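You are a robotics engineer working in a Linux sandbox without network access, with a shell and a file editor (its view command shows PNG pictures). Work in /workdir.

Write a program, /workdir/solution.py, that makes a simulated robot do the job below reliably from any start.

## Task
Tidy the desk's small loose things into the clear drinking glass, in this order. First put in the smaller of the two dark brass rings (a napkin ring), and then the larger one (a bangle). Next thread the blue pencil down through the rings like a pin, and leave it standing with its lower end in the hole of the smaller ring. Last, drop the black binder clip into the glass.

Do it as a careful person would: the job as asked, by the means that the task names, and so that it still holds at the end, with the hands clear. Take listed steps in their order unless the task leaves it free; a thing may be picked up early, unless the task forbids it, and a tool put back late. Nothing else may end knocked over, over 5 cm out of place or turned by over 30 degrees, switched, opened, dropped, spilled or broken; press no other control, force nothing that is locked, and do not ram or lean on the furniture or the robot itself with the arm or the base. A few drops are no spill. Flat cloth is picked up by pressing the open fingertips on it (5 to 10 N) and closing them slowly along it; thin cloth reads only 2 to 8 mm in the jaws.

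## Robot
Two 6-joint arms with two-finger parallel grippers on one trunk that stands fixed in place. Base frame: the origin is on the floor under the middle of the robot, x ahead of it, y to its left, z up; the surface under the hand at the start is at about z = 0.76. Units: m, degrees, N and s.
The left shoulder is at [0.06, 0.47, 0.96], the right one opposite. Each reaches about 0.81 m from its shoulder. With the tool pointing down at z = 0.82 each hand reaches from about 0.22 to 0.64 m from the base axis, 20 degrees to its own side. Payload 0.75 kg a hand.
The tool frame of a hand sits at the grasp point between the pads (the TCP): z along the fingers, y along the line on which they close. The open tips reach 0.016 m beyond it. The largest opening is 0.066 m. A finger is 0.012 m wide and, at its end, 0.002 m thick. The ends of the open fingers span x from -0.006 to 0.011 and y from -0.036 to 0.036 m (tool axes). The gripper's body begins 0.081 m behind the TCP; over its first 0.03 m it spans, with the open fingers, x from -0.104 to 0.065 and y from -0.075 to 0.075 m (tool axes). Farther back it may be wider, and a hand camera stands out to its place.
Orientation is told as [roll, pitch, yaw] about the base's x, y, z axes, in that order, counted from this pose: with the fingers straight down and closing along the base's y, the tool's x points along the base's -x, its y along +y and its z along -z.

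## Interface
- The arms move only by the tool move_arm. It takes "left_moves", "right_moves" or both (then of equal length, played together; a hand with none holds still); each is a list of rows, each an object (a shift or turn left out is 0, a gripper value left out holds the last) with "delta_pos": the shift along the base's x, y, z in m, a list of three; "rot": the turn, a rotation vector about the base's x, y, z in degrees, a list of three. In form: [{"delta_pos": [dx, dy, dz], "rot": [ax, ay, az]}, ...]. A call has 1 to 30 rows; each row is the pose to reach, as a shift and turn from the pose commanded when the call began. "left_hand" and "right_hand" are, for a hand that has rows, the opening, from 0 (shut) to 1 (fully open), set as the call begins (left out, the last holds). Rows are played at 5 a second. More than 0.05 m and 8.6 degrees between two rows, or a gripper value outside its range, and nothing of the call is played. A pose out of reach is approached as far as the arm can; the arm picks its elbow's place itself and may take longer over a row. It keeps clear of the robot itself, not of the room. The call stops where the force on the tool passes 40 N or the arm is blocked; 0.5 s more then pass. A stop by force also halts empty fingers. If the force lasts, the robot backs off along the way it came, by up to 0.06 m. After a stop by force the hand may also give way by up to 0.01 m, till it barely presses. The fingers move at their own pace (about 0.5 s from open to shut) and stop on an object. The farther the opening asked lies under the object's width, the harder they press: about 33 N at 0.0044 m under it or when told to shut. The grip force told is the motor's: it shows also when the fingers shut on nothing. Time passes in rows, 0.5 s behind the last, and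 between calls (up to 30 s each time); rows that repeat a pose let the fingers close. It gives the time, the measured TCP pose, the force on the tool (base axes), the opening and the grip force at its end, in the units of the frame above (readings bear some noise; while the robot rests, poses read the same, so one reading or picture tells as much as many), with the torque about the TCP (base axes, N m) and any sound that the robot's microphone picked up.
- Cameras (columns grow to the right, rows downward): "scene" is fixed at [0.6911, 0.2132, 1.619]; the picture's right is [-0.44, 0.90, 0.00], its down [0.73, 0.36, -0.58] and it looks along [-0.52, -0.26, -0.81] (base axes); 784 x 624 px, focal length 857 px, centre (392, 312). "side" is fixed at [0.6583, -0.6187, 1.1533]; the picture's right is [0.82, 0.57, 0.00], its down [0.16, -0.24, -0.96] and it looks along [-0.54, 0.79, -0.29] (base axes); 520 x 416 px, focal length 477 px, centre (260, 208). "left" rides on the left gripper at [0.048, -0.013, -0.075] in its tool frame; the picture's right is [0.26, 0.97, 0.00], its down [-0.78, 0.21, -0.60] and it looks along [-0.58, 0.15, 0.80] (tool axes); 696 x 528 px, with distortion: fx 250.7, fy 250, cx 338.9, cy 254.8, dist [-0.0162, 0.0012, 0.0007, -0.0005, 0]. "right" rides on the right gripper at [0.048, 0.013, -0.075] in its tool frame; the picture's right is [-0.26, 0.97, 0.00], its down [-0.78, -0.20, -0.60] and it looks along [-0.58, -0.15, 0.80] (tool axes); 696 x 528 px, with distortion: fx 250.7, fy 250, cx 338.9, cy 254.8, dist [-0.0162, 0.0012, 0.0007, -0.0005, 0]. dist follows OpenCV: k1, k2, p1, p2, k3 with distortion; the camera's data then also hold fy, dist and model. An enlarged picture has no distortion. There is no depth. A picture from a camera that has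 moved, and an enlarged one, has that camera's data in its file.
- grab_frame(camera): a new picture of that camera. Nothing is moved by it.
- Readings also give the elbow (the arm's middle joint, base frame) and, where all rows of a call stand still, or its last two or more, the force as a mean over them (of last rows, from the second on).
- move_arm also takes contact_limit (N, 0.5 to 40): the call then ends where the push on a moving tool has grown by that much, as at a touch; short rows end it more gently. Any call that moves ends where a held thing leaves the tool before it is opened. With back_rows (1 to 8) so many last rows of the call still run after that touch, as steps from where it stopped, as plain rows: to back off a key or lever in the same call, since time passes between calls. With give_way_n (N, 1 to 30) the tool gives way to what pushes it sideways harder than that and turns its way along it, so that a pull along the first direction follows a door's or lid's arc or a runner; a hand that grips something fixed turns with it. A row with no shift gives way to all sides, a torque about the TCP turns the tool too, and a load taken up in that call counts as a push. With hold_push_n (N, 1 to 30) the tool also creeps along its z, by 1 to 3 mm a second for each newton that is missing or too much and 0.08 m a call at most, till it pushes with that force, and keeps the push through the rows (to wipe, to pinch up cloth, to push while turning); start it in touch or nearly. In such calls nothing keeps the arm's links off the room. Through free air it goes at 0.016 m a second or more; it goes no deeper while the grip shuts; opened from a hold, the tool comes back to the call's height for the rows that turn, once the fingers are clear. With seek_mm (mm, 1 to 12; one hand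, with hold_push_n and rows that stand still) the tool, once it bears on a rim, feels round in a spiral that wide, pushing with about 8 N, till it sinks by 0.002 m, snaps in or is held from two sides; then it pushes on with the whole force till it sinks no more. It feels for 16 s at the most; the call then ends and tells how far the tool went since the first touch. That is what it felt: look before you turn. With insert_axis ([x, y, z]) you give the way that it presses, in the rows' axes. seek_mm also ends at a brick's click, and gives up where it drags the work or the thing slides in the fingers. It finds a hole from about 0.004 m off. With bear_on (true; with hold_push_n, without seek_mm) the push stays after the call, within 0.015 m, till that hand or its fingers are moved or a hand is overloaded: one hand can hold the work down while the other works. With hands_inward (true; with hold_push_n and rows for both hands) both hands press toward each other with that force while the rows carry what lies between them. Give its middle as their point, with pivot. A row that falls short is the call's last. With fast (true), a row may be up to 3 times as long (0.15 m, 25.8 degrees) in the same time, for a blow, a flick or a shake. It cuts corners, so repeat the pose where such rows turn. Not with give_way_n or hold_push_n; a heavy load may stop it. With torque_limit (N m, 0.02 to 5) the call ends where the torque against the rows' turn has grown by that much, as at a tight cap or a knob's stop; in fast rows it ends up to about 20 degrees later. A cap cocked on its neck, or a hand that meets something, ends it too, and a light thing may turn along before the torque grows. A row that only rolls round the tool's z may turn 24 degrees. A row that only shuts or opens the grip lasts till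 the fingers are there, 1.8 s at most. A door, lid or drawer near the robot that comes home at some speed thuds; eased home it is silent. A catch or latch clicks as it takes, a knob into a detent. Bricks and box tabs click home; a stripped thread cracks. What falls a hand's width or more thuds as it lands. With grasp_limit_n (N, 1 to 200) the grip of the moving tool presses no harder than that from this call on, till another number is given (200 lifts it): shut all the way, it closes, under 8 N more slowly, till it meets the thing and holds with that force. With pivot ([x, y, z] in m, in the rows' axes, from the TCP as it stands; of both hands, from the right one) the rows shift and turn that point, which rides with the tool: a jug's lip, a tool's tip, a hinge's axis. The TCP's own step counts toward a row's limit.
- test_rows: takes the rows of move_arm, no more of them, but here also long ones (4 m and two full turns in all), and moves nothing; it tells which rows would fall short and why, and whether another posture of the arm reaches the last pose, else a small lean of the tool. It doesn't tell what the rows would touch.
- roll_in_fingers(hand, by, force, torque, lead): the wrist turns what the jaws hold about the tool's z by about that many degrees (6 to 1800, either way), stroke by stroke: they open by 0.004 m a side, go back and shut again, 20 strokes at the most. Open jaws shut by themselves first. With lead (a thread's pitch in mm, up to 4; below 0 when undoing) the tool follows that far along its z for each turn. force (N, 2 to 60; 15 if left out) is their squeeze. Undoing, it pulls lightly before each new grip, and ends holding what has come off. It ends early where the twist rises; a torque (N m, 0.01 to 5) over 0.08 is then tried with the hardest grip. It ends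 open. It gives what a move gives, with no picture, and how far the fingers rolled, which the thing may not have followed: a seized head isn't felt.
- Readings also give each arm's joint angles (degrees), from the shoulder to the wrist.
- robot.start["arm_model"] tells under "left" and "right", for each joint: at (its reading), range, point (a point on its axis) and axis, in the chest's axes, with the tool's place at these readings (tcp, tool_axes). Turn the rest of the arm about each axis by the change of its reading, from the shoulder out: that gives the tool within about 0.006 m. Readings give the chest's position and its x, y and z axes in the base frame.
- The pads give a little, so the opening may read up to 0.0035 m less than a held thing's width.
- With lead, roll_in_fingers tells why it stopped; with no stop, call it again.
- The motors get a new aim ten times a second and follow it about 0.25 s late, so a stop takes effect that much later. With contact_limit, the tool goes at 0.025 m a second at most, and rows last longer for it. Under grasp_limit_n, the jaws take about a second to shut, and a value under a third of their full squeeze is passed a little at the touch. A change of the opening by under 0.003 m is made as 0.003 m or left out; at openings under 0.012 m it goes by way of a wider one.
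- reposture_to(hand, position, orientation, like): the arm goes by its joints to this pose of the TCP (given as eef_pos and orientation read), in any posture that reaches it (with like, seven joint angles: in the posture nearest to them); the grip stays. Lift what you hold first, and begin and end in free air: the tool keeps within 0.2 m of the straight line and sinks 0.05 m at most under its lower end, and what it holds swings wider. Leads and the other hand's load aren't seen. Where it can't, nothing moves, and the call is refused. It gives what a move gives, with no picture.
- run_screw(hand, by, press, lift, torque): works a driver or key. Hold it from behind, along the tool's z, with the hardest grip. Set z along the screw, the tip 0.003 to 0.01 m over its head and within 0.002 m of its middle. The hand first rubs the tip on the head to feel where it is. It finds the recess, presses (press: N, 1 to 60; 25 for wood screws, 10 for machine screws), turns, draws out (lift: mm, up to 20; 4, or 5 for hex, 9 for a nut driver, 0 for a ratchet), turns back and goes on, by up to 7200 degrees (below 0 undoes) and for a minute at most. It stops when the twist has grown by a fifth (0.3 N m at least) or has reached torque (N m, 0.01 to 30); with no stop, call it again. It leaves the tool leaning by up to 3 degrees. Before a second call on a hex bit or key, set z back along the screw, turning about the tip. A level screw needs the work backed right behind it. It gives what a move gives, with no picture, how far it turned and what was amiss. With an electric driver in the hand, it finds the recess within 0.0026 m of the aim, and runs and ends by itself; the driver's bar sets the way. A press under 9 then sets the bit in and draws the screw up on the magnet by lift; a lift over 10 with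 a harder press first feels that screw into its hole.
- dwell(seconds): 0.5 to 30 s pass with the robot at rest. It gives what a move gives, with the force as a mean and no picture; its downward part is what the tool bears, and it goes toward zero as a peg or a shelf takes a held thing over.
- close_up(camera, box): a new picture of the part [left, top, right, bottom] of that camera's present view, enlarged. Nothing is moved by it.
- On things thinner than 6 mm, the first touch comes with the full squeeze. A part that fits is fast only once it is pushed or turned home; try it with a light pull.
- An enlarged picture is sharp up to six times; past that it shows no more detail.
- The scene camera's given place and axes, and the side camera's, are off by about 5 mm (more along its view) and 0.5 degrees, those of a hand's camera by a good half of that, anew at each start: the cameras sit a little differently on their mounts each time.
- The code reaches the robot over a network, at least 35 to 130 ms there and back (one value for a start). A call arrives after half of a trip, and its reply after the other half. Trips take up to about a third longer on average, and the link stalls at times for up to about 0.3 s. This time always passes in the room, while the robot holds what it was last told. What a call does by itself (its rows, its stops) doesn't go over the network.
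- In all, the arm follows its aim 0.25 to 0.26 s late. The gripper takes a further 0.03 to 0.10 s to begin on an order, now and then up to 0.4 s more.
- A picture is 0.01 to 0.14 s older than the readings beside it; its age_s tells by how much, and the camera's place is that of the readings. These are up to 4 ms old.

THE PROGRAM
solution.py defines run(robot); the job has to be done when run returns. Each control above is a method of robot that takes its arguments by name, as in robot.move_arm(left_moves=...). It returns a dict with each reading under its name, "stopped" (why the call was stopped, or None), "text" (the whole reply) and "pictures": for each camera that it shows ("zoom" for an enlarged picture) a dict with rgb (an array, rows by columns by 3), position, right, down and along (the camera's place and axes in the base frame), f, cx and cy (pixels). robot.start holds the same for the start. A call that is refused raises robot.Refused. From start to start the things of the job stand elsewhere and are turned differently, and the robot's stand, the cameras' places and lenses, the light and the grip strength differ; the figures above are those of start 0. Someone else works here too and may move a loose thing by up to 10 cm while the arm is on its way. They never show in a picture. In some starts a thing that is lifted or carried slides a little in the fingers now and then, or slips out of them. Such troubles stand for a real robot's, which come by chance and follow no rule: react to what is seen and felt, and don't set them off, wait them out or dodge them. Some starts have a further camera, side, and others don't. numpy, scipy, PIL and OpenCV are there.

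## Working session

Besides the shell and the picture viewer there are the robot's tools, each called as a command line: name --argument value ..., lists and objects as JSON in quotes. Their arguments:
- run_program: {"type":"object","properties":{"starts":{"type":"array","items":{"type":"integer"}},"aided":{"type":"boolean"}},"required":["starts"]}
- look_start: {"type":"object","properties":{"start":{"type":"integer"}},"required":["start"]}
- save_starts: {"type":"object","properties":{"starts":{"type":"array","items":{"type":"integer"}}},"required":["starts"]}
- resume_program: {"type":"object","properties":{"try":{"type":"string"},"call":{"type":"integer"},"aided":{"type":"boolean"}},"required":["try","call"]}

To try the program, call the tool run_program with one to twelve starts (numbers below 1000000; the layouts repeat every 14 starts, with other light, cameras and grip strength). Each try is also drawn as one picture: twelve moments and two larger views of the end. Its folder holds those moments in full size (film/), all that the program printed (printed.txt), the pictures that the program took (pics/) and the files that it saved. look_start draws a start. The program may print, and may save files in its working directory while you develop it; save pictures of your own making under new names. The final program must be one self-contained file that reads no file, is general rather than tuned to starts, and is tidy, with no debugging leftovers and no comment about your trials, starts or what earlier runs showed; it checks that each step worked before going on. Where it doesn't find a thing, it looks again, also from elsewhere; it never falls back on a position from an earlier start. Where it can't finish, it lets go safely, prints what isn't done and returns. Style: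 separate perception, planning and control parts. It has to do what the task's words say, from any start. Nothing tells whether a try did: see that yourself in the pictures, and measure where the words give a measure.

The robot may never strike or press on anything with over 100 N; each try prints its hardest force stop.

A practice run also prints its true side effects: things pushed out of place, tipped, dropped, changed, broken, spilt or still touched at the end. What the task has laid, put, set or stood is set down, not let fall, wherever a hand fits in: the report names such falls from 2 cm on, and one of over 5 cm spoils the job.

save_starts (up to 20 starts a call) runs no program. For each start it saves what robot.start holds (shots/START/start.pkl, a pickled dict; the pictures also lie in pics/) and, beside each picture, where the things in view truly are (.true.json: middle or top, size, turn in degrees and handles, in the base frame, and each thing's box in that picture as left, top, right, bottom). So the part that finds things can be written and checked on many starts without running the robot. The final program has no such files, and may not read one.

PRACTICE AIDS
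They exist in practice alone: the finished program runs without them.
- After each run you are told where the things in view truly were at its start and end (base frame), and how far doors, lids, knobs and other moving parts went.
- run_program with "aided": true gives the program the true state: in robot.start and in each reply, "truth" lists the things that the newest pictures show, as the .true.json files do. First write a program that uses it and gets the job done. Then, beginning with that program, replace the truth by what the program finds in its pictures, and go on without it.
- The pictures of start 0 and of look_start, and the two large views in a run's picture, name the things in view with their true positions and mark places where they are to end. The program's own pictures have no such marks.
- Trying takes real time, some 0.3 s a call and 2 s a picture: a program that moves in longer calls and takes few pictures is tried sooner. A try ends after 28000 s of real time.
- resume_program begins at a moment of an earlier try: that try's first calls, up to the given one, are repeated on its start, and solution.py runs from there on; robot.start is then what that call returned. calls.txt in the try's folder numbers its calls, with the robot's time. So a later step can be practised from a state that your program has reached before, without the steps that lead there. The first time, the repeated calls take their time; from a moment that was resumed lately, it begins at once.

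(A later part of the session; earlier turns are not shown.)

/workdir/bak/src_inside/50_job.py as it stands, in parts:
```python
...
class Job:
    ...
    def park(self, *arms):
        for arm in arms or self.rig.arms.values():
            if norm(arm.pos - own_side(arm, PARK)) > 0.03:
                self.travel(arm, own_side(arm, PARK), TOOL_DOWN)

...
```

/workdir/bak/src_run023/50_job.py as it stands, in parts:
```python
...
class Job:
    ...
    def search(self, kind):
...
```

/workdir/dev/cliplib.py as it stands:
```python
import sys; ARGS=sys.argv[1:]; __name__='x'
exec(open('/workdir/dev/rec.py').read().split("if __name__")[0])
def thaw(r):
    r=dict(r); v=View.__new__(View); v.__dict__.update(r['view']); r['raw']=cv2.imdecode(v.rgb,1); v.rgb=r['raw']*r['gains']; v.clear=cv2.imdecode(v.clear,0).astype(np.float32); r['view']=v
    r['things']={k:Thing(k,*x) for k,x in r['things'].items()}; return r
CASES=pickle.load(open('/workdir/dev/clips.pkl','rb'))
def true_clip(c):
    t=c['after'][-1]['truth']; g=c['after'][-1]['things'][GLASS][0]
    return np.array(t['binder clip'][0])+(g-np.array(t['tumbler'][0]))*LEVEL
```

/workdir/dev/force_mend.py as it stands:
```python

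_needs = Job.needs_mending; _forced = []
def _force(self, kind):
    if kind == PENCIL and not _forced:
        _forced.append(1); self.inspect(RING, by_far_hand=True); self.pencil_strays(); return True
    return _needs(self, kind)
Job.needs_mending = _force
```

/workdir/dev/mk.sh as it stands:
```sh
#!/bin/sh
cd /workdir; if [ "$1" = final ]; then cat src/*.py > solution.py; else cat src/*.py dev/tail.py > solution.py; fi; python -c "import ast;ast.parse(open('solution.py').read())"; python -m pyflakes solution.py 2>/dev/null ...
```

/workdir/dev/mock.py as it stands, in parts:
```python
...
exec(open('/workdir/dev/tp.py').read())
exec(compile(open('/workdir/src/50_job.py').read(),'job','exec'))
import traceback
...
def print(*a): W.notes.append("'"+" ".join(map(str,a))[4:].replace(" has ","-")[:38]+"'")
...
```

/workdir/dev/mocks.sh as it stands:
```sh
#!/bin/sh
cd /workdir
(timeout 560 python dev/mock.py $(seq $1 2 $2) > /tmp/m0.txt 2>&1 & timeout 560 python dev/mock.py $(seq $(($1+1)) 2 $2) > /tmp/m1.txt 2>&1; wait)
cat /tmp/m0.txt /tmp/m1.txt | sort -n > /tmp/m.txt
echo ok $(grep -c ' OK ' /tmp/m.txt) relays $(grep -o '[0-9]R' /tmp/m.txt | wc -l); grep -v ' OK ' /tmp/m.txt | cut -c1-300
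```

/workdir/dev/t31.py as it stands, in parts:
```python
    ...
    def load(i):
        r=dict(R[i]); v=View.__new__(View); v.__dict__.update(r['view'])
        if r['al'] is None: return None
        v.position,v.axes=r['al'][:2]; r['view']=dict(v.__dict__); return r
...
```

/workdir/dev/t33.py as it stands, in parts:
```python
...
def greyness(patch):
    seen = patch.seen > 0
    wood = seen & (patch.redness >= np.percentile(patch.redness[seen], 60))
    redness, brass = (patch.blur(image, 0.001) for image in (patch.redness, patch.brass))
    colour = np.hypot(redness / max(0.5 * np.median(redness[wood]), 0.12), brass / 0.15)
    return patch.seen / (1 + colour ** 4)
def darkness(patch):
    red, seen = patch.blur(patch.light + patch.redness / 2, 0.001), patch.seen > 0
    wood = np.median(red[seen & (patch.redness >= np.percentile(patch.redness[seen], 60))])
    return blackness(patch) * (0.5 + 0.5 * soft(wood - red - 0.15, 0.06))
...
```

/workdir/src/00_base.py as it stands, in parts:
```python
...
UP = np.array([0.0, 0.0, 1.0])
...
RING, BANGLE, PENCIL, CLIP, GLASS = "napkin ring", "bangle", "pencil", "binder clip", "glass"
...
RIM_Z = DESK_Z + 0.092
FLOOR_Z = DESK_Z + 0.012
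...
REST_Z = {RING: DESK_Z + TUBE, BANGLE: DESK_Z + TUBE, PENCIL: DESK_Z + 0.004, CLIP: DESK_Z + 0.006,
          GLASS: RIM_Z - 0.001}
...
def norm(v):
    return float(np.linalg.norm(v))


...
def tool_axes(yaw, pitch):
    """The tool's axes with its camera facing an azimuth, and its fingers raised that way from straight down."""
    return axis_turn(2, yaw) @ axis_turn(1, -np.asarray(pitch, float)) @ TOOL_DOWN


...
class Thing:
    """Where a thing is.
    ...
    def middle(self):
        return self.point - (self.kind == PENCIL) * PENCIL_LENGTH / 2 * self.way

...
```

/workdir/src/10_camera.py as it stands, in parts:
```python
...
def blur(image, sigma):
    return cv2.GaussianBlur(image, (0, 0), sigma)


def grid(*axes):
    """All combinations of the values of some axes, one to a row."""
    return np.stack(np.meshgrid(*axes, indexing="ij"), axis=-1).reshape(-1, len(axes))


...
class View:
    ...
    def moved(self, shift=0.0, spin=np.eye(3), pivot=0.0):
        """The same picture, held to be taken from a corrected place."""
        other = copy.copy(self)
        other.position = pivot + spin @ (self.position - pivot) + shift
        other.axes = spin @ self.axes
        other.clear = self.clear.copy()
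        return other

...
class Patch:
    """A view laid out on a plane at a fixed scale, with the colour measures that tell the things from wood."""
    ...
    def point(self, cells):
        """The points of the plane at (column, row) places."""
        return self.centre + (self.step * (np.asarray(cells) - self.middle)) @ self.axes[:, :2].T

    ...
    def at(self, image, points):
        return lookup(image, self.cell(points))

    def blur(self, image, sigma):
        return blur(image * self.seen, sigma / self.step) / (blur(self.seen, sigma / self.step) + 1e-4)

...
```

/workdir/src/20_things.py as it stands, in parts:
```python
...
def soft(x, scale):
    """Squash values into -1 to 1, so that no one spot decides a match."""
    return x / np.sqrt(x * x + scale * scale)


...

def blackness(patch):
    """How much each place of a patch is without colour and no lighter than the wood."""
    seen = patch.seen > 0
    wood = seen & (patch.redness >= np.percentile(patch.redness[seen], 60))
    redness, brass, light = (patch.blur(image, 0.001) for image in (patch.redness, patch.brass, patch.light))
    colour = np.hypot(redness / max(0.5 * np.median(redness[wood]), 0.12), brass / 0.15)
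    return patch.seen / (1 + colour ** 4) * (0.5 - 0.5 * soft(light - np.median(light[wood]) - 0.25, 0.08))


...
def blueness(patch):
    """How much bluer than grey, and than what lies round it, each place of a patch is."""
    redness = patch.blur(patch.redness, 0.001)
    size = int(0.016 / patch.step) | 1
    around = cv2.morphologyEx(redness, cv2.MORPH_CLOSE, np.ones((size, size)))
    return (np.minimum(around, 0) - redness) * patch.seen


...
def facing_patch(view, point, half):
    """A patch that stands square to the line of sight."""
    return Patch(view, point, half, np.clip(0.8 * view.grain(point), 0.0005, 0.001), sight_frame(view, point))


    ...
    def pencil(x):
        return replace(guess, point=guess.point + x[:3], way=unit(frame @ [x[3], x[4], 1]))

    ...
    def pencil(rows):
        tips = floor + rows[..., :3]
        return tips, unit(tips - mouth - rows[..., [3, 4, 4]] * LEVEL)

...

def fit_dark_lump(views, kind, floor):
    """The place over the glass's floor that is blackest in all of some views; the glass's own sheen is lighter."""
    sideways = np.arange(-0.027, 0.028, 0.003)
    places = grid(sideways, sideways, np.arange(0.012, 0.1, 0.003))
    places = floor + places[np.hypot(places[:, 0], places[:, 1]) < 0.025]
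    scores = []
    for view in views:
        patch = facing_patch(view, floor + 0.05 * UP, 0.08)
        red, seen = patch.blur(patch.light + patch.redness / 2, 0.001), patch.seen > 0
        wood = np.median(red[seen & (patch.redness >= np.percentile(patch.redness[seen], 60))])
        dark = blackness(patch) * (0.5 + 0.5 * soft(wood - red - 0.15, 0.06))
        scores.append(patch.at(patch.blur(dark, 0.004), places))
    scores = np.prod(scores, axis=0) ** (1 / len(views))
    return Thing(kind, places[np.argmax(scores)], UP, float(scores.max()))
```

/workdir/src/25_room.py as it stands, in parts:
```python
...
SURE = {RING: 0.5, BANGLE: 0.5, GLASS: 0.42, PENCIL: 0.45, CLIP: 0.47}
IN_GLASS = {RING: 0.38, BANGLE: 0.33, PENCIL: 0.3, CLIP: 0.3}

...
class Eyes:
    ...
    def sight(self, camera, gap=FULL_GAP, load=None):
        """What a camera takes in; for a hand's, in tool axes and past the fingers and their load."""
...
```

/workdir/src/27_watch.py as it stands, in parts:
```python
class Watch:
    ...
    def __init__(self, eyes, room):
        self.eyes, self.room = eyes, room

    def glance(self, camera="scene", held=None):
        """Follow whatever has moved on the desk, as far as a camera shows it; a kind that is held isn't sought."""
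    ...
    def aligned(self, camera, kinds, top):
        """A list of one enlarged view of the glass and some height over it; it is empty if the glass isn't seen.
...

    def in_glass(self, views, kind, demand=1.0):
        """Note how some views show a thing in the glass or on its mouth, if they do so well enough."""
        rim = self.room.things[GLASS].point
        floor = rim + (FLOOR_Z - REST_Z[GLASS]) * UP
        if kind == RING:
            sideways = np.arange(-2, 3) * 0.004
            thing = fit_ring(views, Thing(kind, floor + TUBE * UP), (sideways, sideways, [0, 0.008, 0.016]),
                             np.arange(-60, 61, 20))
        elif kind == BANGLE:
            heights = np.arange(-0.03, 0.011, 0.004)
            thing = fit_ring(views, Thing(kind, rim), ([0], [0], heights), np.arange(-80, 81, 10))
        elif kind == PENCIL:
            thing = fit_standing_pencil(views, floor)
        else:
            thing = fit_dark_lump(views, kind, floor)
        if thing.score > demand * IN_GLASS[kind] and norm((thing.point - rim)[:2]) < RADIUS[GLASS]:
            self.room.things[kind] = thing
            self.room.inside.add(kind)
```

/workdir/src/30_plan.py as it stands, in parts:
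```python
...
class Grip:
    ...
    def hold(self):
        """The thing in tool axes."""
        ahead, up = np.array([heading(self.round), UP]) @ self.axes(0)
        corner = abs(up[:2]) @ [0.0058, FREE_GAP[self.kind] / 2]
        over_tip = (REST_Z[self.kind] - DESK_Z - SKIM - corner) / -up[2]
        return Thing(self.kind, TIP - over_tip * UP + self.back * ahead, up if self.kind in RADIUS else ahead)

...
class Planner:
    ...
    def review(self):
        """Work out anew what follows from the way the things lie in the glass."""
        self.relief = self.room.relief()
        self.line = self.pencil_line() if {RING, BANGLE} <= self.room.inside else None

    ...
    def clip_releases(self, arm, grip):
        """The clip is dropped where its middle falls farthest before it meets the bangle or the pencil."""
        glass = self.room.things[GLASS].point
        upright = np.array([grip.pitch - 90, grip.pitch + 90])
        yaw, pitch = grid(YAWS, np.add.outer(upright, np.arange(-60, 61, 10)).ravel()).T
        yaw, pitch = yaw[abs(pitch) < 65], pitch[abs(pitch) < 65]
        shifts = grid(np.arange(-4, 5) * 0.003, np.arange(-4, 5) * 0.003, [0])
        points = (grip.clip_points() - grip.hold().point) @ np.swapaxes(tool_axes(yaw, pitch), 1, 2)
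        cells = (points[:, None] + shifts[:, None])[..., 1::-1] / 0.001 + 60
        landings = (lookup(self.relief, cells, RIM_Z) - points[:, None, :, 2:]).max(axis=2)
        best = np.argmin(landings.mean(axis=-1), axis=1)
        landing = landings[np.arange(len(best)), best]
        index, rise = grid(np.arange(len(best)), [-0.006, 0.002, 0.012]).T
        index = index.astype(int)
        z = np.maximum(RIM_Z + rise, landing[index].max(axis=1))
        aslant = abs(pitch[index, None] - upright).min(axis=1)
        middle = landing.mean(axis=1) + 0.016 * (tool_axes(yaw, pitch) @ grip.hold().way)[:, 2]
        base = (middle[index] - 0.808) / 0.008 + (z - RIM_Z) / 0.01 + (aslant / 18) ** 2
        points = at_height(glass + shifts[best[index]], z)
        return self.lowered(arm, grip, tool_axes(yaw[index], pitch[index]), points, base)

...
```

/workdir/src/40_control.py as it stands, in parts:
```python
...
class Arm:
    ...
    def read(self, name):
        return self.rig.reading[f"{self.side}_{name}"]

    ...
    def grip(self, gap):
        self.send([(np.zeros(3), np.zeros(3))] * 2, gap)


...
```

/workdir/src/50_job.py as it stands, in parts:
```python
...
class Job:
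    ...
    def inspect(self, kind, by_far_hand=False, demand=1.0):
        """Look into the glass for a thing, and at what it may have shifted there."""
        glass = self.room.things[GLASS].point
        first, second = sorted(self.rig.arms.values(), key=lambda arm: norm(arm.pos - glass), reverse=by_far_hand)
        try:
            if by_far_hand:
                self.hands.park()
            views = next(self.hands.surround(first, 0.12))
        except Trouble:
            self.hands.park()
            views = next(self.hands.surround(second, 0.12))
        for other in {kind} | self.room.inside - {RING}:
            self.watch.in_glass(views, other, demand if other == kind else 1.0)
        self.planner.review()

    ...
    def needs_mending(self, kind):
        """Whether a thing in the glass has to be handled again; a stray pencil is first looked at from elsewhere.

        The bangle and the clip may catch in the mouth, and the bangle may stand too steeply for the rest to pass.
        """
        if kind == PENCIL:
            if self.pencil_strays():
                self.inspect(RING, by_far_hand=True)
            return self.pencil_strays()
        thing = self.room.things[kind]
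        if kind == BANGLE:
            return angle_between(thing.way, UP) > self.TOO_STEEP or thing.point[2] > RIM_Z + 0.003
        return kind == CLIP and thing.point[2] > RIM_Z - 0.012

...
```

View /workdir/v/a.png

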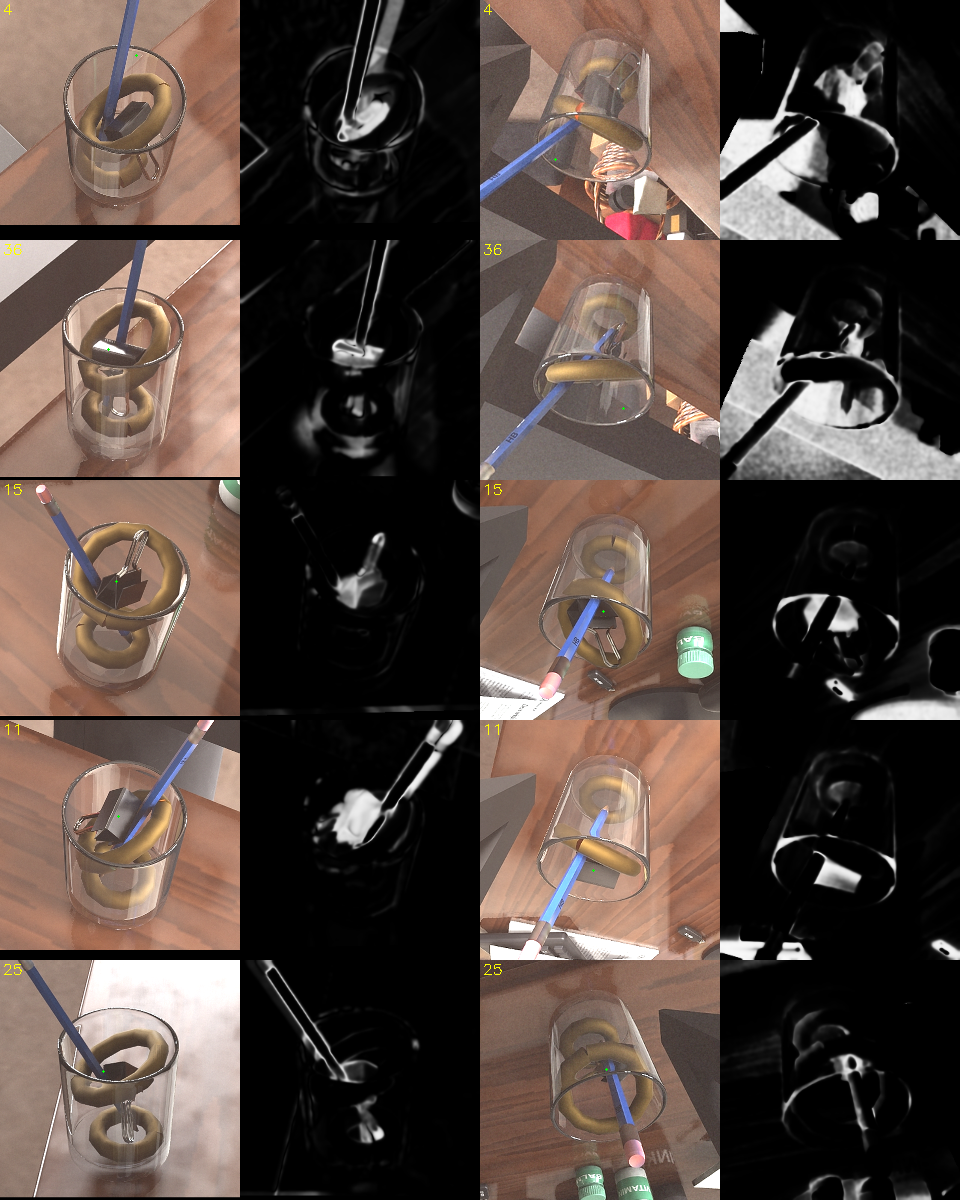

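```bash
cd /workdir; cat > dev/t34.py <<'E'
exec(open('/workdir/dev/t33.py').read().split("S=0.15")[0])
S=0.15
def news(patch, earlier, blue):
    old = Patch(earlier, patch.centre, patch.middle * patch.step, patch.step, patch.axes)
    change = 0
    for name in ('light', 'redness', 'brass'):
        d = patch.blur(getattr(patch, name) - getattr(old, name), 0.0015)
        change = change + (d - np.median(d)) ** 2
    m = greyness(patch) * change / (change + S ** 2)
    return m * (blueness(old) < 0.1) if blue else m
sideways = np.arange(-0.027, 0.028, 0.003)
P = grid(sideways, sideways, np.arange(0.012, 0.1, 0.003)); P=P[np.hypot(P[:, 0], P[:, 1]) < 0.025]
data=[]
for i,c in enumerate(CASES):
    b=thaw(c['before'][0]); A=[thaw(r) for r in c['after']]
    g=A[-1]['things'][GLASS].point; floor=g+(FLOOR_Z-REST_Z[GLASS])*UP
    views=[a['view'].moved(g-a['things'][GLASS].point) for a in A]
    earlier=b['view'].moved(g-b['things'][GLASS].point)
    pa=[facing_patch(v, floor + 0.05 * UP, 0.08) for v in views]
    d={}
    for blue in (0,1):
        n=news(pa[0],earlier,blue)
        for s in (0.004,0.006): d['n',blue,s]=pa[0].at(pa[0].blur(n,s),floor+P)
    for nm,im in (('d',darkness(pa[1])),('b',blackness(pa[1])),('g',greyness(pa[1]))):
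        for s in (0.004,0.006,0.02): d[nm,s]=pa[1].at(pa[1].blur(im,s),floor+P)
    data.append((d,floor,true_clip(c)))
pickle.dump((P,data),open('/tmp/t34.pkl','wb'))
E
python dev/t34.py; cat > dev/t35.py <<'E'
import pickle,numpy as np,itertools
P,data=pickle.load(open('/tmp/t34.pkl','rb'))
res=[]
for blue,s0,nm,s1,k,fl,pr in itertools.product((0,1),(0.004,0.006),'dbg',(0.004,0.006),(0,0.6,1.0),(0.05,0.15,0.3),(0,0.3)):
    e=[];dz=[]
    for i,(d,floor,p) in enumerate(data):
        if i==18: continue
        s=d['n',blue,s0]*(fl+np.maximum(d[nm,s1]-k*d[nm,0.02],0))*(1-pr*P[:,2]/0.1)
        q=floor+P[np.argmax(s)]; e.append(np.linalg.norm(q-p)); dz.append(q[2]-p[2])
    e=np.array(e); dz=np.array(dz)
    res.append((np.mean(np.maximum(abs(e-0.015)-0.003,0)**2)**.5*1000,e.max()*1000,dz.max()*1000,dz.min()*1000,(blue,s0,nm,s1,k,fl,pr)))
for r in sorted(res)[:25]: print(np.round(r[:4],1),r[4])
E
python dev/t35.py
```

```text
[  5.1  32.7  29.  -21. ] (1, 0.006, 'd', 0.006, 1.0, 0.15, 0.3)
[  5.1  32.7  29.  -21. ] (1, 0.006, 'd', 0.006, 1.0, 0.05, 0)
[  5.2  31.5  26.  -21. ] (1, 0.004, 'd', 0.004, 1.0, 0.3, 0.3)
[  5.2  32.7  29.  -21. ] (1, 0.006, 'd', 0.006, 1.0, 0.05, 0.3)
[  5.2  31.5  29.  -21. ] (1, 0.006, 'd', 0.004, 1.0, 0.3, 0)
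[  5.3  31.5  29.  -21. ] (1, 0.006, 'd', 0.004, 0.6, 0.15, 0.3)
[  5.3  31.5  29.  -21. ] (1, 0.006, 'd', 0.004, 0.6, 0.05, 0)
[  5.3  31.5  29.  -21. ] (1, 0.006, 'd', 0.004, 1.0, 0.05, 0)
[  5.3  31.5  26.  -21. ] (1, 0.006, 'd', 0.004, 0.6, 0.05, 0.3)
[  5.3  31.5  26.  -21. ] (1, 0.006, 'd', 0.004, 1.0, 0.15, 0.3)
[  5.3  31.5  29.  -21. ] (1, 0.006, 'd', 0.004, 1.0, 0.05, 0.3)
[  5.3  31.5  26.  -21. ] (1, 0.006, 'd', 0.004, 1.0, 0.3, 0.3)
[  5.4  31.5  28.  -21. ] (1, 0.004, 'd', 0.004, 1.0, 0.3, 0)
[  5.4  31.5  26.  -21. ] (1, 0.004, 'd', 0.006, 1.0, 0.15, 0.3)
[  5.4  31.5  29.  -21. ] (1, 0.006, 'd', 0.004, 1.0, 0.15, 0)
[  5.4  31.5  29.  -21. ] (1, 0.006, 'd', 0.004, 0.6, 0.3, 0.3)
[  5.4  32.7  29.  -21. ] (1, 0.006, 'd', 0.006, 1.0, 0.15, 0)
[  5.6  31.5  26.  -21. ] (1, 0.004, 'd', 0.004, 0.6, 0.15, 0.3)
[  5.6  31.5  28.  -21. ] (1, 0.004, 'd', 0.004, 1.0, 0.15, 0)
[  5.7  31.5  26.  -21. ] (1, 0.004, 'd', 0.004, 1.0, 0.05, 0.3)
[  5.7  31.5  26.  -21. ] (1, 0.004, 'd', 0.004, 0.6, 0.05, 0.3)
[  5.7  31.5  26.  -21. ] (1, 0.004, 'd', 0.004, 1.0, 0.15, 0.3)
[  5.8  31.5  28.  -21. ] (1, 0.004, 'd', 0.004, 1.0, 0.05, 0)
[  6.   31.5  28.  -21. ] (1, 0.004, 'd', 0.004, 0.6, 0.05, 0)
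[  6.   32.7  29.  -21. ] (1, 0.004, 'd', 0.006, 1.0, 0.05, 0)
```

```bash
cd /workdir; python - <<'E'
import re
def sub(f,a,b):
    s=open(f).read(); assert s.count(a)==1,(f,a,s.count(a)); open(f,'w').write(s.replace(a,b))
sub('src/20_things.py','''def blackness(patch):
    """How much each place of a patch is without colour and no lighter than the wood."""
    seen = patch.seen > 0
    wood = seen & (patch.redness >= np.percentile(patch.redness[seen], 60))
    redness, brass, light = (patch.blur(image, 0.001) for image in (patch.redness, patch.brass, patch.light))
    colour = np.hypot(redness / max(0.5 * np.median(redness[wood]), 0.12), brass / 0.15)
    return patch.seen / (1 + colour ** 4) * (0.5 - 0.5 * soft(light - np.median(light[wood]) - 0.25, 0.08))
''','''def on_wood(patch, image):
    """The usual value of an image on the wood, which is the reddest part of a patch."""
    seen = patch.seen > 0
    return np.median(image[seen & (patch.redness >= np.percentile(patch.redness[seen], 60))])


def greyness(patch):
    """How much each place of a patch is without colour."""
    redness, brass = (patch.blur(image, 0.001) for image in (patch.redness, patch.brass))
    colour = np.hypot(redness / max(0.5 * on_wood(patch, redness), 0.12), brass / 0.15)
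    return patch.seen / (1 + colour ** 4)


def blackness(patch):
    """How much each place of a patch is without colour and no lighter than the wood."""
    light = patch.blur(patch.light, 0.001)
    return greyness(patch) * (0.5 - 0.5 * soft(light - on_wood(patch, light) - 0.25, 0.08))
''')
s=open('src/20_things.py').read()
i=s.index('def fit_dark_lump')
s=s[:i]+'''def dark_lumps(patch):
    """How much each place of a patch is blacker than what lies round it, and than the glass's own sheen."""
    red = patch.blur(patch.light + patch.redness / 2, 0.001)
    dark = blackness(patch) * (0.5 + 0.5 * soft(on_wood(patch, red) - red - 0.15, 0.06))
    return np.maximum(patch.blur(dark, 0.005) - patch.blur(dark, 0.02), 0)


def new_lumps(patch, earlier):
    """How much each place of a patch has turned grey since an earlier view, but for where the pencil was."""
    old = Patch(earlier, patch.centre, patch.middle * patch.step, patch.step, patch.axes)
    steps = [patch.blur(step, 0.0015)
             for step in (patch.light - old.light, patch.redness - old.redness, patch.brass - old.brass)]
    change = sum((step - np.median(step)) ** 2 for step in steps)
    return patch.blur(greyness(patch) * (blueness(old) < 0.1) * change / (change + 0.15 ** 2), 0.006)


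def fit_dropped_clip(views, earlier, floor):
    """Where the clip lies over the glass's floor; it may gleam, so its being new counts for more than its colour.

    The earlier view is one without the clip, by a camera that stands fixed.
    """
    sideways = np.arange(-0.027, 0.028, 0.003)
    places = grid(sideways, sideways, np.arange(0.012, 0.1, 0.003))
    places = floor + places[np.hypot(places[:, 0], places[:, 1]) < 0.025]
    scores = []
    for view in views:
        patch = facing_patch(view, floor + 0.05 * UP, 0.08)
        same_camera = norm(view.position - earlier.position) < 0.25
        scores.append(patch.at(new_lumps(patch, earlier) if same_camera else 0.15 + dark_lumps(patch), places))
    scores = np.prod(scores, axis=0) ** (1 / len(views))
    return Thing(CLIP, places[np.argmax(scores)], UP, float(scores.max()))
'''
open('src/20_things.py','w').write(s)
sub('src/27_watch.py','''        self.eyes, self.room = eyes, room
''','''        self.eyes, self.room = eyes, room
        self.earlier = eyes.sight("scene").moved(-room.things[GLASS].point)
''')
sub('src/27_watch.py','''    def in_glass(self''','''    def note_glass(self):
        """Keep a view of the glass, with the rim's middle as its origin, to tell later what is new in it."""
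        for view in self.aligned("scene", (RING,), 0.12):
            self.earlier = view.moved(-self.room.things[GLASS].point)

    def in_glass(self''')
sub('src/27_watch.py','fit_dark_lump(views, kind, floor)','fit_dropped_clip(views, self.earlier.moved(rim), floor)')
sub('src/50_job.py','''        self.hands.park()
        self.planner.review()
        pick = self.planner.pick(kind)
''','''        self.hands.park()
        if kind == CLIP:
            self.watch.note_glass()
        self.planner.review()
        pick = self.planner.pick(kind)
''')
sub('src/50_job.py','RIM_Z - 0.012','RIM_Z - 0.008')
sub('dev/tail.py','fit_dark_lump','fit_dropped_clip')
E
grep -rn "fit_dark_lump" dev/mock.py dev/env.py; cat dev/env.py | head -30; sh dev/mk.sh
cat > dev/t36.py <<'E'
exec(open('/workdir/dev/cliplib.py').read())
for i,c in enumerate(CASES):
    b=thaw(c['before'][0]); A=[thaw(r) for r in c['after']]
    g=A[-1]['things'][GLASS].point; floor=g+(FLOOR_Z-REST_Z[GLASS])*UP
    views=[a['view'].moved(g-a['things'][GLASS].point) for a in A]
    earlier=b['view'].moved(g-b['things'][GLASS].point)
    p=true_clip(c); t=fit_dropped_clip(views,earlier,floor)
    print(f"{i:2d} {c['name'][:3]}_{c['name'][-2:]} z {p[2]:.3f} | s {t.score:.2f} z {t.point[2]:.3f} d {1000*norm(t.point-p):3.0f}", end='\n' if i%2 else '      ')
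E
python dev/t36.py
```

```text
import sys,glob,time; sys.path.insert(0,'/workdir/dev')
from data import *
for _f in sorted(glob.glob('/workdir/src/[0-4]*.py')): exec(compile(open(_f).read(),_f,'exec'))
np.set_printoptions(precision=4,suppress=True,linewidth=200)
def shotset(s):
    d=pickle.load(open(f'/workdir/shots/{s}/start.pkl','rb')); return d
def axes_of(d,side): return Rotation.from_euler('xyz',d[side+'_orientation'],degrees=True).as_matrix()@TOOL_DOWN
KIND={'napkin ring':RING,'brass bangle':BANGLE,'tumbler':GLASS,'pencil':PENCIL,'binder clip':CLIP}
def true_thing(t):
    k=KIND[t['name']]; c=np.array(t['centre'])
    if k==PENCIL: w=heading(t['yaw']); return Thing(k,c+w*0.086,w)
    if k==CLIP: w=heading(t['yaw']+90); return Thing(k,at_height(c-w*0.0155,REST_Z[k]),w)
    return Thing(k,at_height(c,REST_Z[k]))
def views_of(path):
    """calibrated views of a collection run"""
    D=load(path); gains={d['cam']:white_balance(d['pic']['rgb']) for d in D if d['tag']=='start'}
    mount={}
    for side in('left','right'):
        mount[side]=fit_mount([Shot(side,View(d['pic'],gains[side]),d['tcp'],d['axes'],d['gap']) for d in D if d['cam']==side and d['tag'] in('start','near','far')])
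    for d in D:
        v=View(d['pic'],gains[d['cam']])
        if d['cam'] in mount: v=v.moved(d['axes']@mount[d['cam']]); hide_fingers(v,d['tcp'],d['axes'],d['gap'])
        d['view']=v; d['true']={KIND[t['name']]:true_thing(t) for t in d['truth'] or [] if t['name'] in KIND}
    return D
class FakeRobot:
    def __init__(s,start): s.start=start
def offline(s):
    """rig, eyes and room from a collection run"""
    D=load(f'/workdir/runs/012_start{s}/data.pkl'); st=shotset(s%20)
    st['pictures']={d['cam']:d['pic'] for d in D if d['tag']=='start'}
 0 024_21 z 0.800 | s 0.36 z 0.810 d  22       1 024_23 z 0.798 | s 0.51 z 0.808 d  17
 2 024_24 z 0.799 | s 0.65 z 0.791 d  22       3 024_25 z 0.809 | s 0.40 z 0.802 d  21
 4 025_27 z 0.793 | s 0.48 z 0.805 d  15       5 025_28 z 0.800 | s 0.47 z 0.811 d  14
 6 025_29 z 0.799 | s 0.57 z 0.817 d  20       7 025_30 z 0.840 | s 0.61 z 0.829 d  16
 8 025_33 z 0.823 | s 0.79 z 0.835 d  16       9 025_36 z 0.791 | s 0.40 z 0.790 d  18
10 025_37 z 0.810 | s 0.61 z 0.835 d  27      11 026_39 z 0.835 | s 0.73 z 0.847 d  19
12 026_39 z 0.800 | s 0.61 z 0.811 d  12      13 026_40 z 0.799 | s 0.27 z 0.802 d  16
14 026_41 z 0.798 | s 0.50 z 0.790 d  21      15 026_42 z 0.850 | s 0.47 z 0.838 d  12
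16 026_42 z 0.842 | s 0.38 z 0.841 d   9      17 026_43 z 0.809 | s 0.46 z 0.835 d  28
18 026_44 z 0.768 | s 0.07 z 0.817 d 234      19 026_44 z 0.808 | s 0.38 z 0.817 d  28
20 028_40 z 0.809 | s 0.55 z 0.829 d  22      21 029_45 z 0.795 | s 0.40 z 0.820 d  26
22 029_46 z 0.838 | s 0.32 z 0.832 d  14      23 029_47 z 0.795 | s 0.36 z 0.784 d  14
24 029_48 z 0.797 | s 0.32 z 0.805 d  18      25 029_49 z 0.800 | s 0.32 z 0.820 d  27
26 029_50 z 0.799 | s 0.43 z 0.799 d  23      27 030_51 z 0.809 | s 0.41 z 0.832 d  32
28 030_52 z 0.799 | s 0.48 z 0.811 d  13      29 030_53 z 0.840 | s 0.66 z 0.847 d  16
30 030_53 z 0.838 | s 0.67 z 0.844 d  17      31 030_53 z 0.837 | s 0.69 z 0.844 d  17
32 030_54 z 0.829 | s 0.48 z 0.832 d  22      33 030_55 z 0.809 | s 0.58 z 0.832 d  24
34 030_56 z 0.796 | s 0.46 z 0.784 d  22      35 035_61 z 0.804 | s 0.44 z 0.793 d  20
36 035_65 z 0.809 | s 0.33 z 0.838 d  31      37 035_65 z 0.808 | s 0.52 z 0.829 d  25
38 035_67 z 0.811 | s 0.59 z 0.790 d  22      
```

```bash
cd /workdir; sed -i 's/PENCIL: 0.3, CLIP: 0.3}/PENCIL: 0.3, CLIP: 0.17}/' src/25_room.py; python - <<'E'
import glob,re,os
for d in sorted(glob.glob('runs/0[23]*')):
    if not os.path.exists(d+'/log.txt'): continue
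    L=open(d+'/log.txt').read().split('\n')
    rel=[l for l in L if ' release [' in l and 'G(binder' in l or ' release [' in l and 'G(clip' in l]
    tr=[l for l in L if 'TRUE binder' in l]
    if rel and tr:
        m=re.search(r'\[(\w+) G\(\w+ p(-?\d+) r(-?\d+).*yaw (\d+) p (-?\d+) c([\d.]+)',rel[-1])
        if m:
            gp,r,p=int(m[2]),int(m[3]),int(m[5])
            import math
            down=math.sin(math.radians(p-gp))*(1 if r==0 else -1)
            print(os.path.basename(d)[:3],d[-2:],m[1],'gp',gp,'r',r,'p',p,'c',m[6],'way_z %.2f'%down,tr[-1].split('clip')[1][:48])
E
```

```text
020 t1 left gp -38 r 180 p 40 c 4.8 way_z -0.98  [0.293, 0.112, 0.795] 160.0 66
021 t4 right gp -38 r 0 p 40 c 7.8 way_z 0.98  [0.328, 0.101, 0.804] -49.0 130
023 t0 right gp -38 r 180 p 40 c 11.3 way_z -0.98  [0.398, -0.001, 0.807] -149.0 85
023 t2 right gp -20 r 0 p 30 c 6.8 way_z 0.77  [0.421, 0.051, 0.845] -50.0 48
023 t3 right gp -38 r 0 p 40 c 6.7 way_z 0.98  [0.408, 0.079, 0.809] -12.0 97
023 t4 right gp -30 r 0 p 30 c 5.5 way_z 0.87  [0.329, 0.106, 0.84] -69.0 74
023 t5 right gp 20 r 180 p -40 c 6.8 way_z 0.87  [0.43, -0.012, 0.838] -66.0 78
024 21 right gp -20 r 180 p 60 c 14.6 way_z -0.98  [0.375, -0.041, 0.8] -177.0 69
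024 22 left gp -38 r 0 p 42 c 0.9 way_z 0.98  [0.464, 0.098, 0.851] -160.0 82
024 23 right gp -20 r 180 p 60 c 5.7 way_z -0.98  [0.274, 0.085, 0.798] -154.0 59
024 24 left gp -20 r 180 p 60 c 5.2 way_z -0.98  [0.416, 0.089, 0.799] 17.0 53
024 25 right gp 30 r 0 p -40 c 7.2 way_z -0.94  [0.319, 0.089, 0.809] -166.0 76
024 26 right gp 30 r 0 p -40 c 6.2 way_z -0.94  [0.318, 0.098, 0.813] 99.0 72
025 27 left gp -38 r 180 p 62 c 4.1 way_z -0.98  [0.376, 0.031, 0.793] 99.0 121
025 28 right gp -20 r 180 p 60 c 3.9 way_z -0.98  [0.403, 0.0, 0.8] -83.0 87
025 29 right gp 0 r 180 p 60 c 6.1 way_z -0.87  [0.3, 0.032, 0.799] 97.0 74
025 30 right gp -10 r 0 p 60 c 8.9 way_z 0.94  [0.415, 0.059, 0.84] -121.0 92
025 32 right gp -20 r 180 p 60 c 3.4 way_z -0.98  [0.308, 0.079, 0.805] 64.0 61
025 33 right gp -30 r 180 p 60 c 4.2 way_z -1.00  [0.432, -0.007, 0.823] 104.0 154
025 36 right gp -30 r 180 p 50 c 3.5 way_z -0.98  [0.457, 0.091, 0.791] 141.0 7
025 37 right gp -20 r 180 p 60 c 3.2 way_z -0.98  [0.276, 0.076, 0.81] -151.0 69
026 39 right gp 20 r 0 p -40 c 8.8 way_z -0.87  [0.312, 0.071, 0.8] 173.0 70
026 40 right gp -10 r 180 p 60 c 3.4 way_z -0.94  [0.336, 0.095, 0.799] -172.0 65
026 41 left gp -10 r 180 p 60 c 3.1 way_z -0.94  [0.364, 0.029, 0.798] -14.0 69
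026 42 right gp -38 r 0 p 42 c 11.0 way_z 0.98  [0.39, 0.005, 0.842] -178.0 105
026 43 right gp -10 r 180 p 60 c 4.5 way_z -0.94  [0.335, 0.028, 0.809] -157.0 75
026 44 right gp -30 r 180 p 60 c 3.4 way_z -1.00  [0.428, 0.056, 0.808] -85.0 59
028 40 right gp -20 r 180 p 60 c 1.9 way_z -0.98  [0.335, 0.09, 0.809] -160.0 65
029 45 left gp -20 r 180 p 60 c 3.7 way_z -0.98  [0.394, 0.079, 0.795] -8.0 84
029 46 right gp -30 r 0 p 60 c 7.2 way_z 1.00  [0.316, 0.095, 0.838] 12.0 74
029 47 right gp -30 r 180 p 60 c 4.3 way_z -1.00  [0.425, -0.014, 0.795] 152.0 83
029 48 right gp -38 r 180 p 52 c 4.7 way_z -1.00  [0.339, 0.084, 0.797] -163.0 20
029 49 right gp -20 r 180 p 60 c 3.0 way_z -0.98  [0.375, -0.029, 0.8] -115.0 66
029 50 right gp -30 r 180 p 50 c 5.4 way_z -0.98  [0.463, 0.096, 0.799] -175.0 66
030 51 right gp -10 r 180 p 60 c 4.0 way_z -0.94  [0.28, 0.086, 0.809] -122.0 72
030 52 right gp -10 r 180 p 60 c 6.9 way_z -0.94  [0.419, 0.068, 0.799] -169.0 68
030 53 right gp 20 r 0 p -40 c 9.8 way_z -0.87  [0.305, 0.089, 0.837] 120.0 28
030 54 left gp 10 r 180 p 60 c 11.5 way_z -0.77  [0.33, 0.098, 0.829] 11.0 13
030 55 right gp -20 r 180 p 60 c 2.7 way_z -0.98  [0.353, 0.02, 0.809] -166.0 81
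030 56 right gp -20 r 180 p 50 c 7.2 way_z -0.94  [0.386, 0.017, 0.796] 18.0 79
035 61 right gp 0 r 180 p 60 c 7.1 way_z -0.87  [0.432, 0.003, 0.804] 168.0 56
035 65 right gp -20 r 180 p 60 c 3.9 way_z -0.98  [0.272, 0.08, 0.808] -176.0 74
035 67 right gp 0 r 0 p 60 c 9.5 way_z 0.87  [0.329, 0.087, 0.811] 44.0 93
```

```bash
cd /workdir; python - <<'E'
def sub(f,a,b):
    s=open(f).read(); assert s.count(a)==1,(f,a,s.count(a)); open(f,'w').write(s.replace(a,b))
sub('src/30_plan.py','''        """The clip is dropped where its middle falls farthest before it meets the bangle or the pencil."""
''','''        """The clip is dropped handles first, where it falls farthest before it meets the bangle or the pencil."""
''')
sub('src/30_plan.py','''        middle = landing.mean(axis=1) + 0.016 * (tool_axes(yaw, pitch) @ grip.hold().way)[:, 2]
        base = (middle[index] - 0.808) / 0.008 + (z - RIM_Z) / 0.01 + (aslant / 18) ** 2
''','''        handles_up = (tool_axes(yaw, pitch) @ grip.hold().way)[index, 2] > 0
        base = (landing[index].mean(axis=1) - 0.824) / 0.008 + (z - RIM_Z) / 0.01 + (aslant / 15) ** 2 + 16 * handles_up
''')
E
awk 'length>120{print FILENAME": "FNR}' src/*.py; sh dev/mk.sh; sh dev/mocks.sh 0 13; cat /tmp/m.txt | cut -c1-260
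```

```text
ok 1 relays 2
1 FAIL 92 clut 0.029  glass 0.028  na2 ba1 moved penc [0.4  0.19] pe2 'n up: 'str' object-no attribute 'moved' 'done: the binder clip is not in the gl'
2 FAIL 96 clut 0.016  glass 0.021  na2 moved glas [0.34 0.02] 'glass-moved' na8 ba0 pe4 'n up: 'str' object-no attribute 'moved' 'done: the binder clip is not in the gl'
3 FAIL 98 clut 0.06  glass 0.04  na7 moved glas [0.32 0.08] 'glass-moved' na3 ba0 pe3 'n up: 'str' object-no attribute 'moved' 'done: the binder clip is not in the gl'
4 FAIL 113 clut 0.05  glass 0.016  na7 moved bind [ 0.49 -0.06] ba1 slip bang 'bangle-slipped' ba7 pe13 'n up: 'str' object-no attribute 'moved' 'done: the binder clip is not in the gl'
5 FAIL 182 clut 0.074  glass 0.028  na5 moved bind [ 0.58 -0.05] slip napk 'napkin ring-slipped' na9 ba0 slip bang 'bangle-slipped' ba0 slip bang 'bangle-slipped' ba3 slip bang 'bangle-slipped' ba3 pe1 slip penc 'pencil-slipped' pe3 'n up: 'str' object-no attribute 'moved' 'done: the binder clip is 
6 FAIL 96 clut 0.049  glass 0.04  na4 moved penc [0.24 0.18] ba0 pe5 'n up: 'str' object-no attribute 'moved' 'done: the binder clip is not in the gl'
7 FAIL 145 clut 0.012  glass 0.022  na3 moved glas [ 0.46 -0.03] 'glass-moved' na2 slip napk 'napkin ring-slipped' na4 ba0 pe20R pe5 'n up: 'str' object-no attribute 'moved' 'done: the binder clip is not in the gl'
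8 FAIL 136 clut 0.047  glass 0.039  na2 moved bind [ 0.4  -0.06] ba2 pe3 'n up: 'str' object-no attribute 'moved' 'done: the binder clip is not in the gl'
9 FAIL 171 clut 0.041  glass 0.021  na2 slip napk 'napkin ring-slipped' na2 slip napk 'napkin ring-slipped' na7 moved penc [0.32 0.18] ba0 pe1 'n up: 'str' object-no attribute 'moved' 'done: the binder clip is not in the gl'
10 FAIL 91 clut 0.05  glass 0.031  na2 moved bind [ 0.43 -0.09] ba1 pe2 'n up: 'str' object-no attribute 'moved' 'done: the binder clip is not in the gl'
11 FAIL 121 clut 0.032  glass 0.023  na2 moved napk [ 0.33 -0.  ] 'napkin ring-moved' na7 ba0 pe11R pe2 'n up: 'str' object-no attribute 'moved' 'done: the binder clip is not in the gl'
12 FAIL 131 clut 0.067  glass 0.022  na4 moved bind [0.39 0.  ] ba0 pe3 'n up: 'str' object-no attribute 'moved' 'done: the binder clip is not in the gl'
13 FAIL 167 clut 0.042  glass 0.021  na2 moved glas [ 0.4 -0. ] 'glass-moved' na2 slip napk 'napkin ring-slipped' na12 ba1 pe3 slip penc 'pencil-slipped' pe4 slip penc 'pencil-slipped' pe5 'n up: 'str' object-no attribute 'moved' 'done: the binder clip is not in the gl'
0 OK 206 clut 0.02  glass 0.021  na2 moved glas [ 0.38 -0.05] 'glass-moved' na2 ba0 pe6 bi5 slip bind 'binder clip-slipped'
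1 FAIL 92 clut 0.029  glass 0.028  na2 ba1 moved penc [0.4  0.19] pe2 'n up: 'str' object-no attribute 'moved' 'done: the binder clip is not in the gl'
2 FAIL 96 clut 0.016  glass 0.021  na2 moved glas [0.34 0.02] 'glass-moved' na8 ba0 pe4 'n up: 'str' object-no attribute 'moved' 'done: the binder clip is not in the gl'
3 FAIL 98 clut 0.06  glass 0.04  na7 moved glas [0.32 0.08] 'glass-moved' na3 ba0 pe3 'n up: 'str' object-no attribute 'moved' 'done: the binder clip is not in the gl'
4 FAIL 113 clut 0.05  glass 0.016  na7 moved bind [ 0.49 -0.06] ba1 slip bang 'bangle-slipped' ba7 pe13 'n up: 'str' object-no attribute 'moved' 'done: the binder clip is not in the gl'
5 FAIL 182 clut 0.074  glass 0.028  na5 moved bind [ 0.58 -0.05] slip napk 'napkin ring-slipped' na9 ba0 slip bang 'bangle-slipped' ba0 slip bang 'bangle-slipped' ba3 slip bang 'bangle-slipped' ba3 pe1 slip penc 'pencil-slipped' pe3 'n up: 'str' object-no attr
6 FAIL 96 clut 0.049  glass 0.04  na4 moved penc [0.24 0.18] ba0 pe5 'n up: 'str' object-no attribute 'moved' 'done: the binder clip is not in the gl'
7 FAIL 145 clut 0.012  glass 0.022  na3 moved glas [ 0.46 -0.03] 'glass-moved' na2 slip napk 'napkin ring-slipped' na4 ba0 pe20R pe5 'n up: 'str' object-no attribute 'moved' 'done: the binder clip is not in the gl'
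8 FAIL 136 clut 0.047  glass 0.039  na2 moved bind [ 0.4  -0.06] ba2 pe3 'n up: 'str' object-no attribute 'moved' 'done: the binder clip is not in the gl'
9 FAIL 171 clut 0.041  glass 0.021  na2 slip napk 'napkin ring-slipped' na2 slip napk 'napkin ring-slipped' na7 moved penc [0.32 0.18] ba0 pe1 'n up: 'str' object-no attribute 'moved' 'done: the binder clip is not in the gl'
10 FAIL 91 clut 0.05  glass 0.031  na2 moved bind [ 0.43 -0.09] ba1 pe2 'n up: 'str' object-no attribute 'moved' 'done: the binder clip is not in the gl'
11 FAIL 121 clut 0.032  glass 0.023  na2 moved napk [ 0.33 -0.  ] 'napkin ring-moved' na7 ba0 pe11R pe2 'n up: 'str' object-no attribute 'moved' 'done: the binder clip is not in the gl'
12 FAIL 131 clut 0.067  glass 0.022  na4 moved bind [0.39 0.  ] ba0 pe3 'n up: 'str' object-no attribute 'moved' 'done: the binder clip is not in the gl'
13 FAIL 167 clut 0.042  glass 0.021  na2 moved glas [ 0.4 -0. ] 'glass-moved' na2 slip napk 'napkin ring-slipped' na12 ba1 pe3 slip penc 'pencil-slipped' pe4 slip penc 'pencil-slipped' pe5 'n up: 'str' object-no attribute 'moved' 'done: the binder clip is not 
```

```bash
cd /workdir; grep -n "aligned" dev/mock.py
```

```text
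73:    def aligned(s,camera,kinds,top): return [camera] if norm(s.room.things[GLASS].point-W.true.things[GLASS].point)<0.02 and W.rng.random()<0.93 else []
```

```bash
cd /workdir; sed -i '73a\    def note_glass(s): pass' dev/mock.py; sh dev/mocks.sh 0 13; cat /tmp/m.txt | cut -c1-200
```

```text
ok 14 relays 11
0 OK 206 clut 0.02  glass 0.021  na2 moved glas [ 0.38 -0.05] 'glass-moved' na2 ba0 pe6 bi5 slip bind 'binder clip-slipped'
1 OK 119 clut 0.029  glass 0.028  na2 ba1 moved penc [0.4  0.19] pe2 bi6
2 OK 150 clut 0.016  glass 0.021  na2 moved glas [0.34 0.02] 'glass-moved' na8 ba0 pe4 bi18R bi10
3 OK 202 clut 0.02  glass 0.037  na7 moved glas [0.32 0.08] 'glass-moved' na3 ba0 pe3 bi21R bi6
4 OK 158 clut 0.007 take glass 0.016  na7 moved bind [ 0.49 -0.06] ba1 slip bang 'bangle-slipped' ba7 pe13 bi19R slip bind 've was stopped: slipped' bi13
5 OK 226 clut 0.041  glass 0.028  na5 moved bind [ 0.58 -0.05] slip napk 'napkin ring-slipped' na9 ba0 slip bang 'bangle-slipped' ba0 slip bang 'bangle-slipped' ba3 slip bang 'bangle-slipped' ba3 pe1 
6 OK 182 clut 0.049  glass 0.027  na4 moved penc [0.24 0.18] ba0 pe5 bi5
7 OK 174 clut 0.012  glass 0.022  na3 moved glas [ 0.46 -0.03] 'glass-moved' na2 slip napk 'napkin ring-slipped' na4 ba0 pe20R pe5 bi5 'hand can't get into the glass' 'hand can't get into the glass'
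8 OK 241 clut 0.047  glass 0.036  na2 moved bind [ 0.4  -0.06] ba2 pe3 bi11R bi5
9 OK 252 clut 0.041  glass 0.021  na2 slip napk 'napkin ring-slipped' na2 slip napk 'napkin ring-slipped' na7 moved penc [0.32 0.18] ba0 pe1 bi9
10 OK 172 clut 0.044  glass 0.026  na2 moved bind [ 0.43 -0.09] ba1 pe2 bi8
11 OK 210 clut 0.032  glass 0.023  na2 moved napk [ 0.33 -0.  ] 'napkin ring-moved' na7 ba0 pe11R pe2 bi9
12 OK 237 clut 0.054  glass 0.022  na4 moved bind [0.39 0.  ] ba0 pe3 bi12R bi3
13 OK 286 clut 0.039  glass 0.006 touch_down<take na2 moved glas [ 0.4 -0. ] 'glass-moved' na2 slip napk 'napkin ring-slipped' na12 ba1 pe3 slip penc 'pencil-slipped' pe4 slip penc 'pencil-slipped' pe
```

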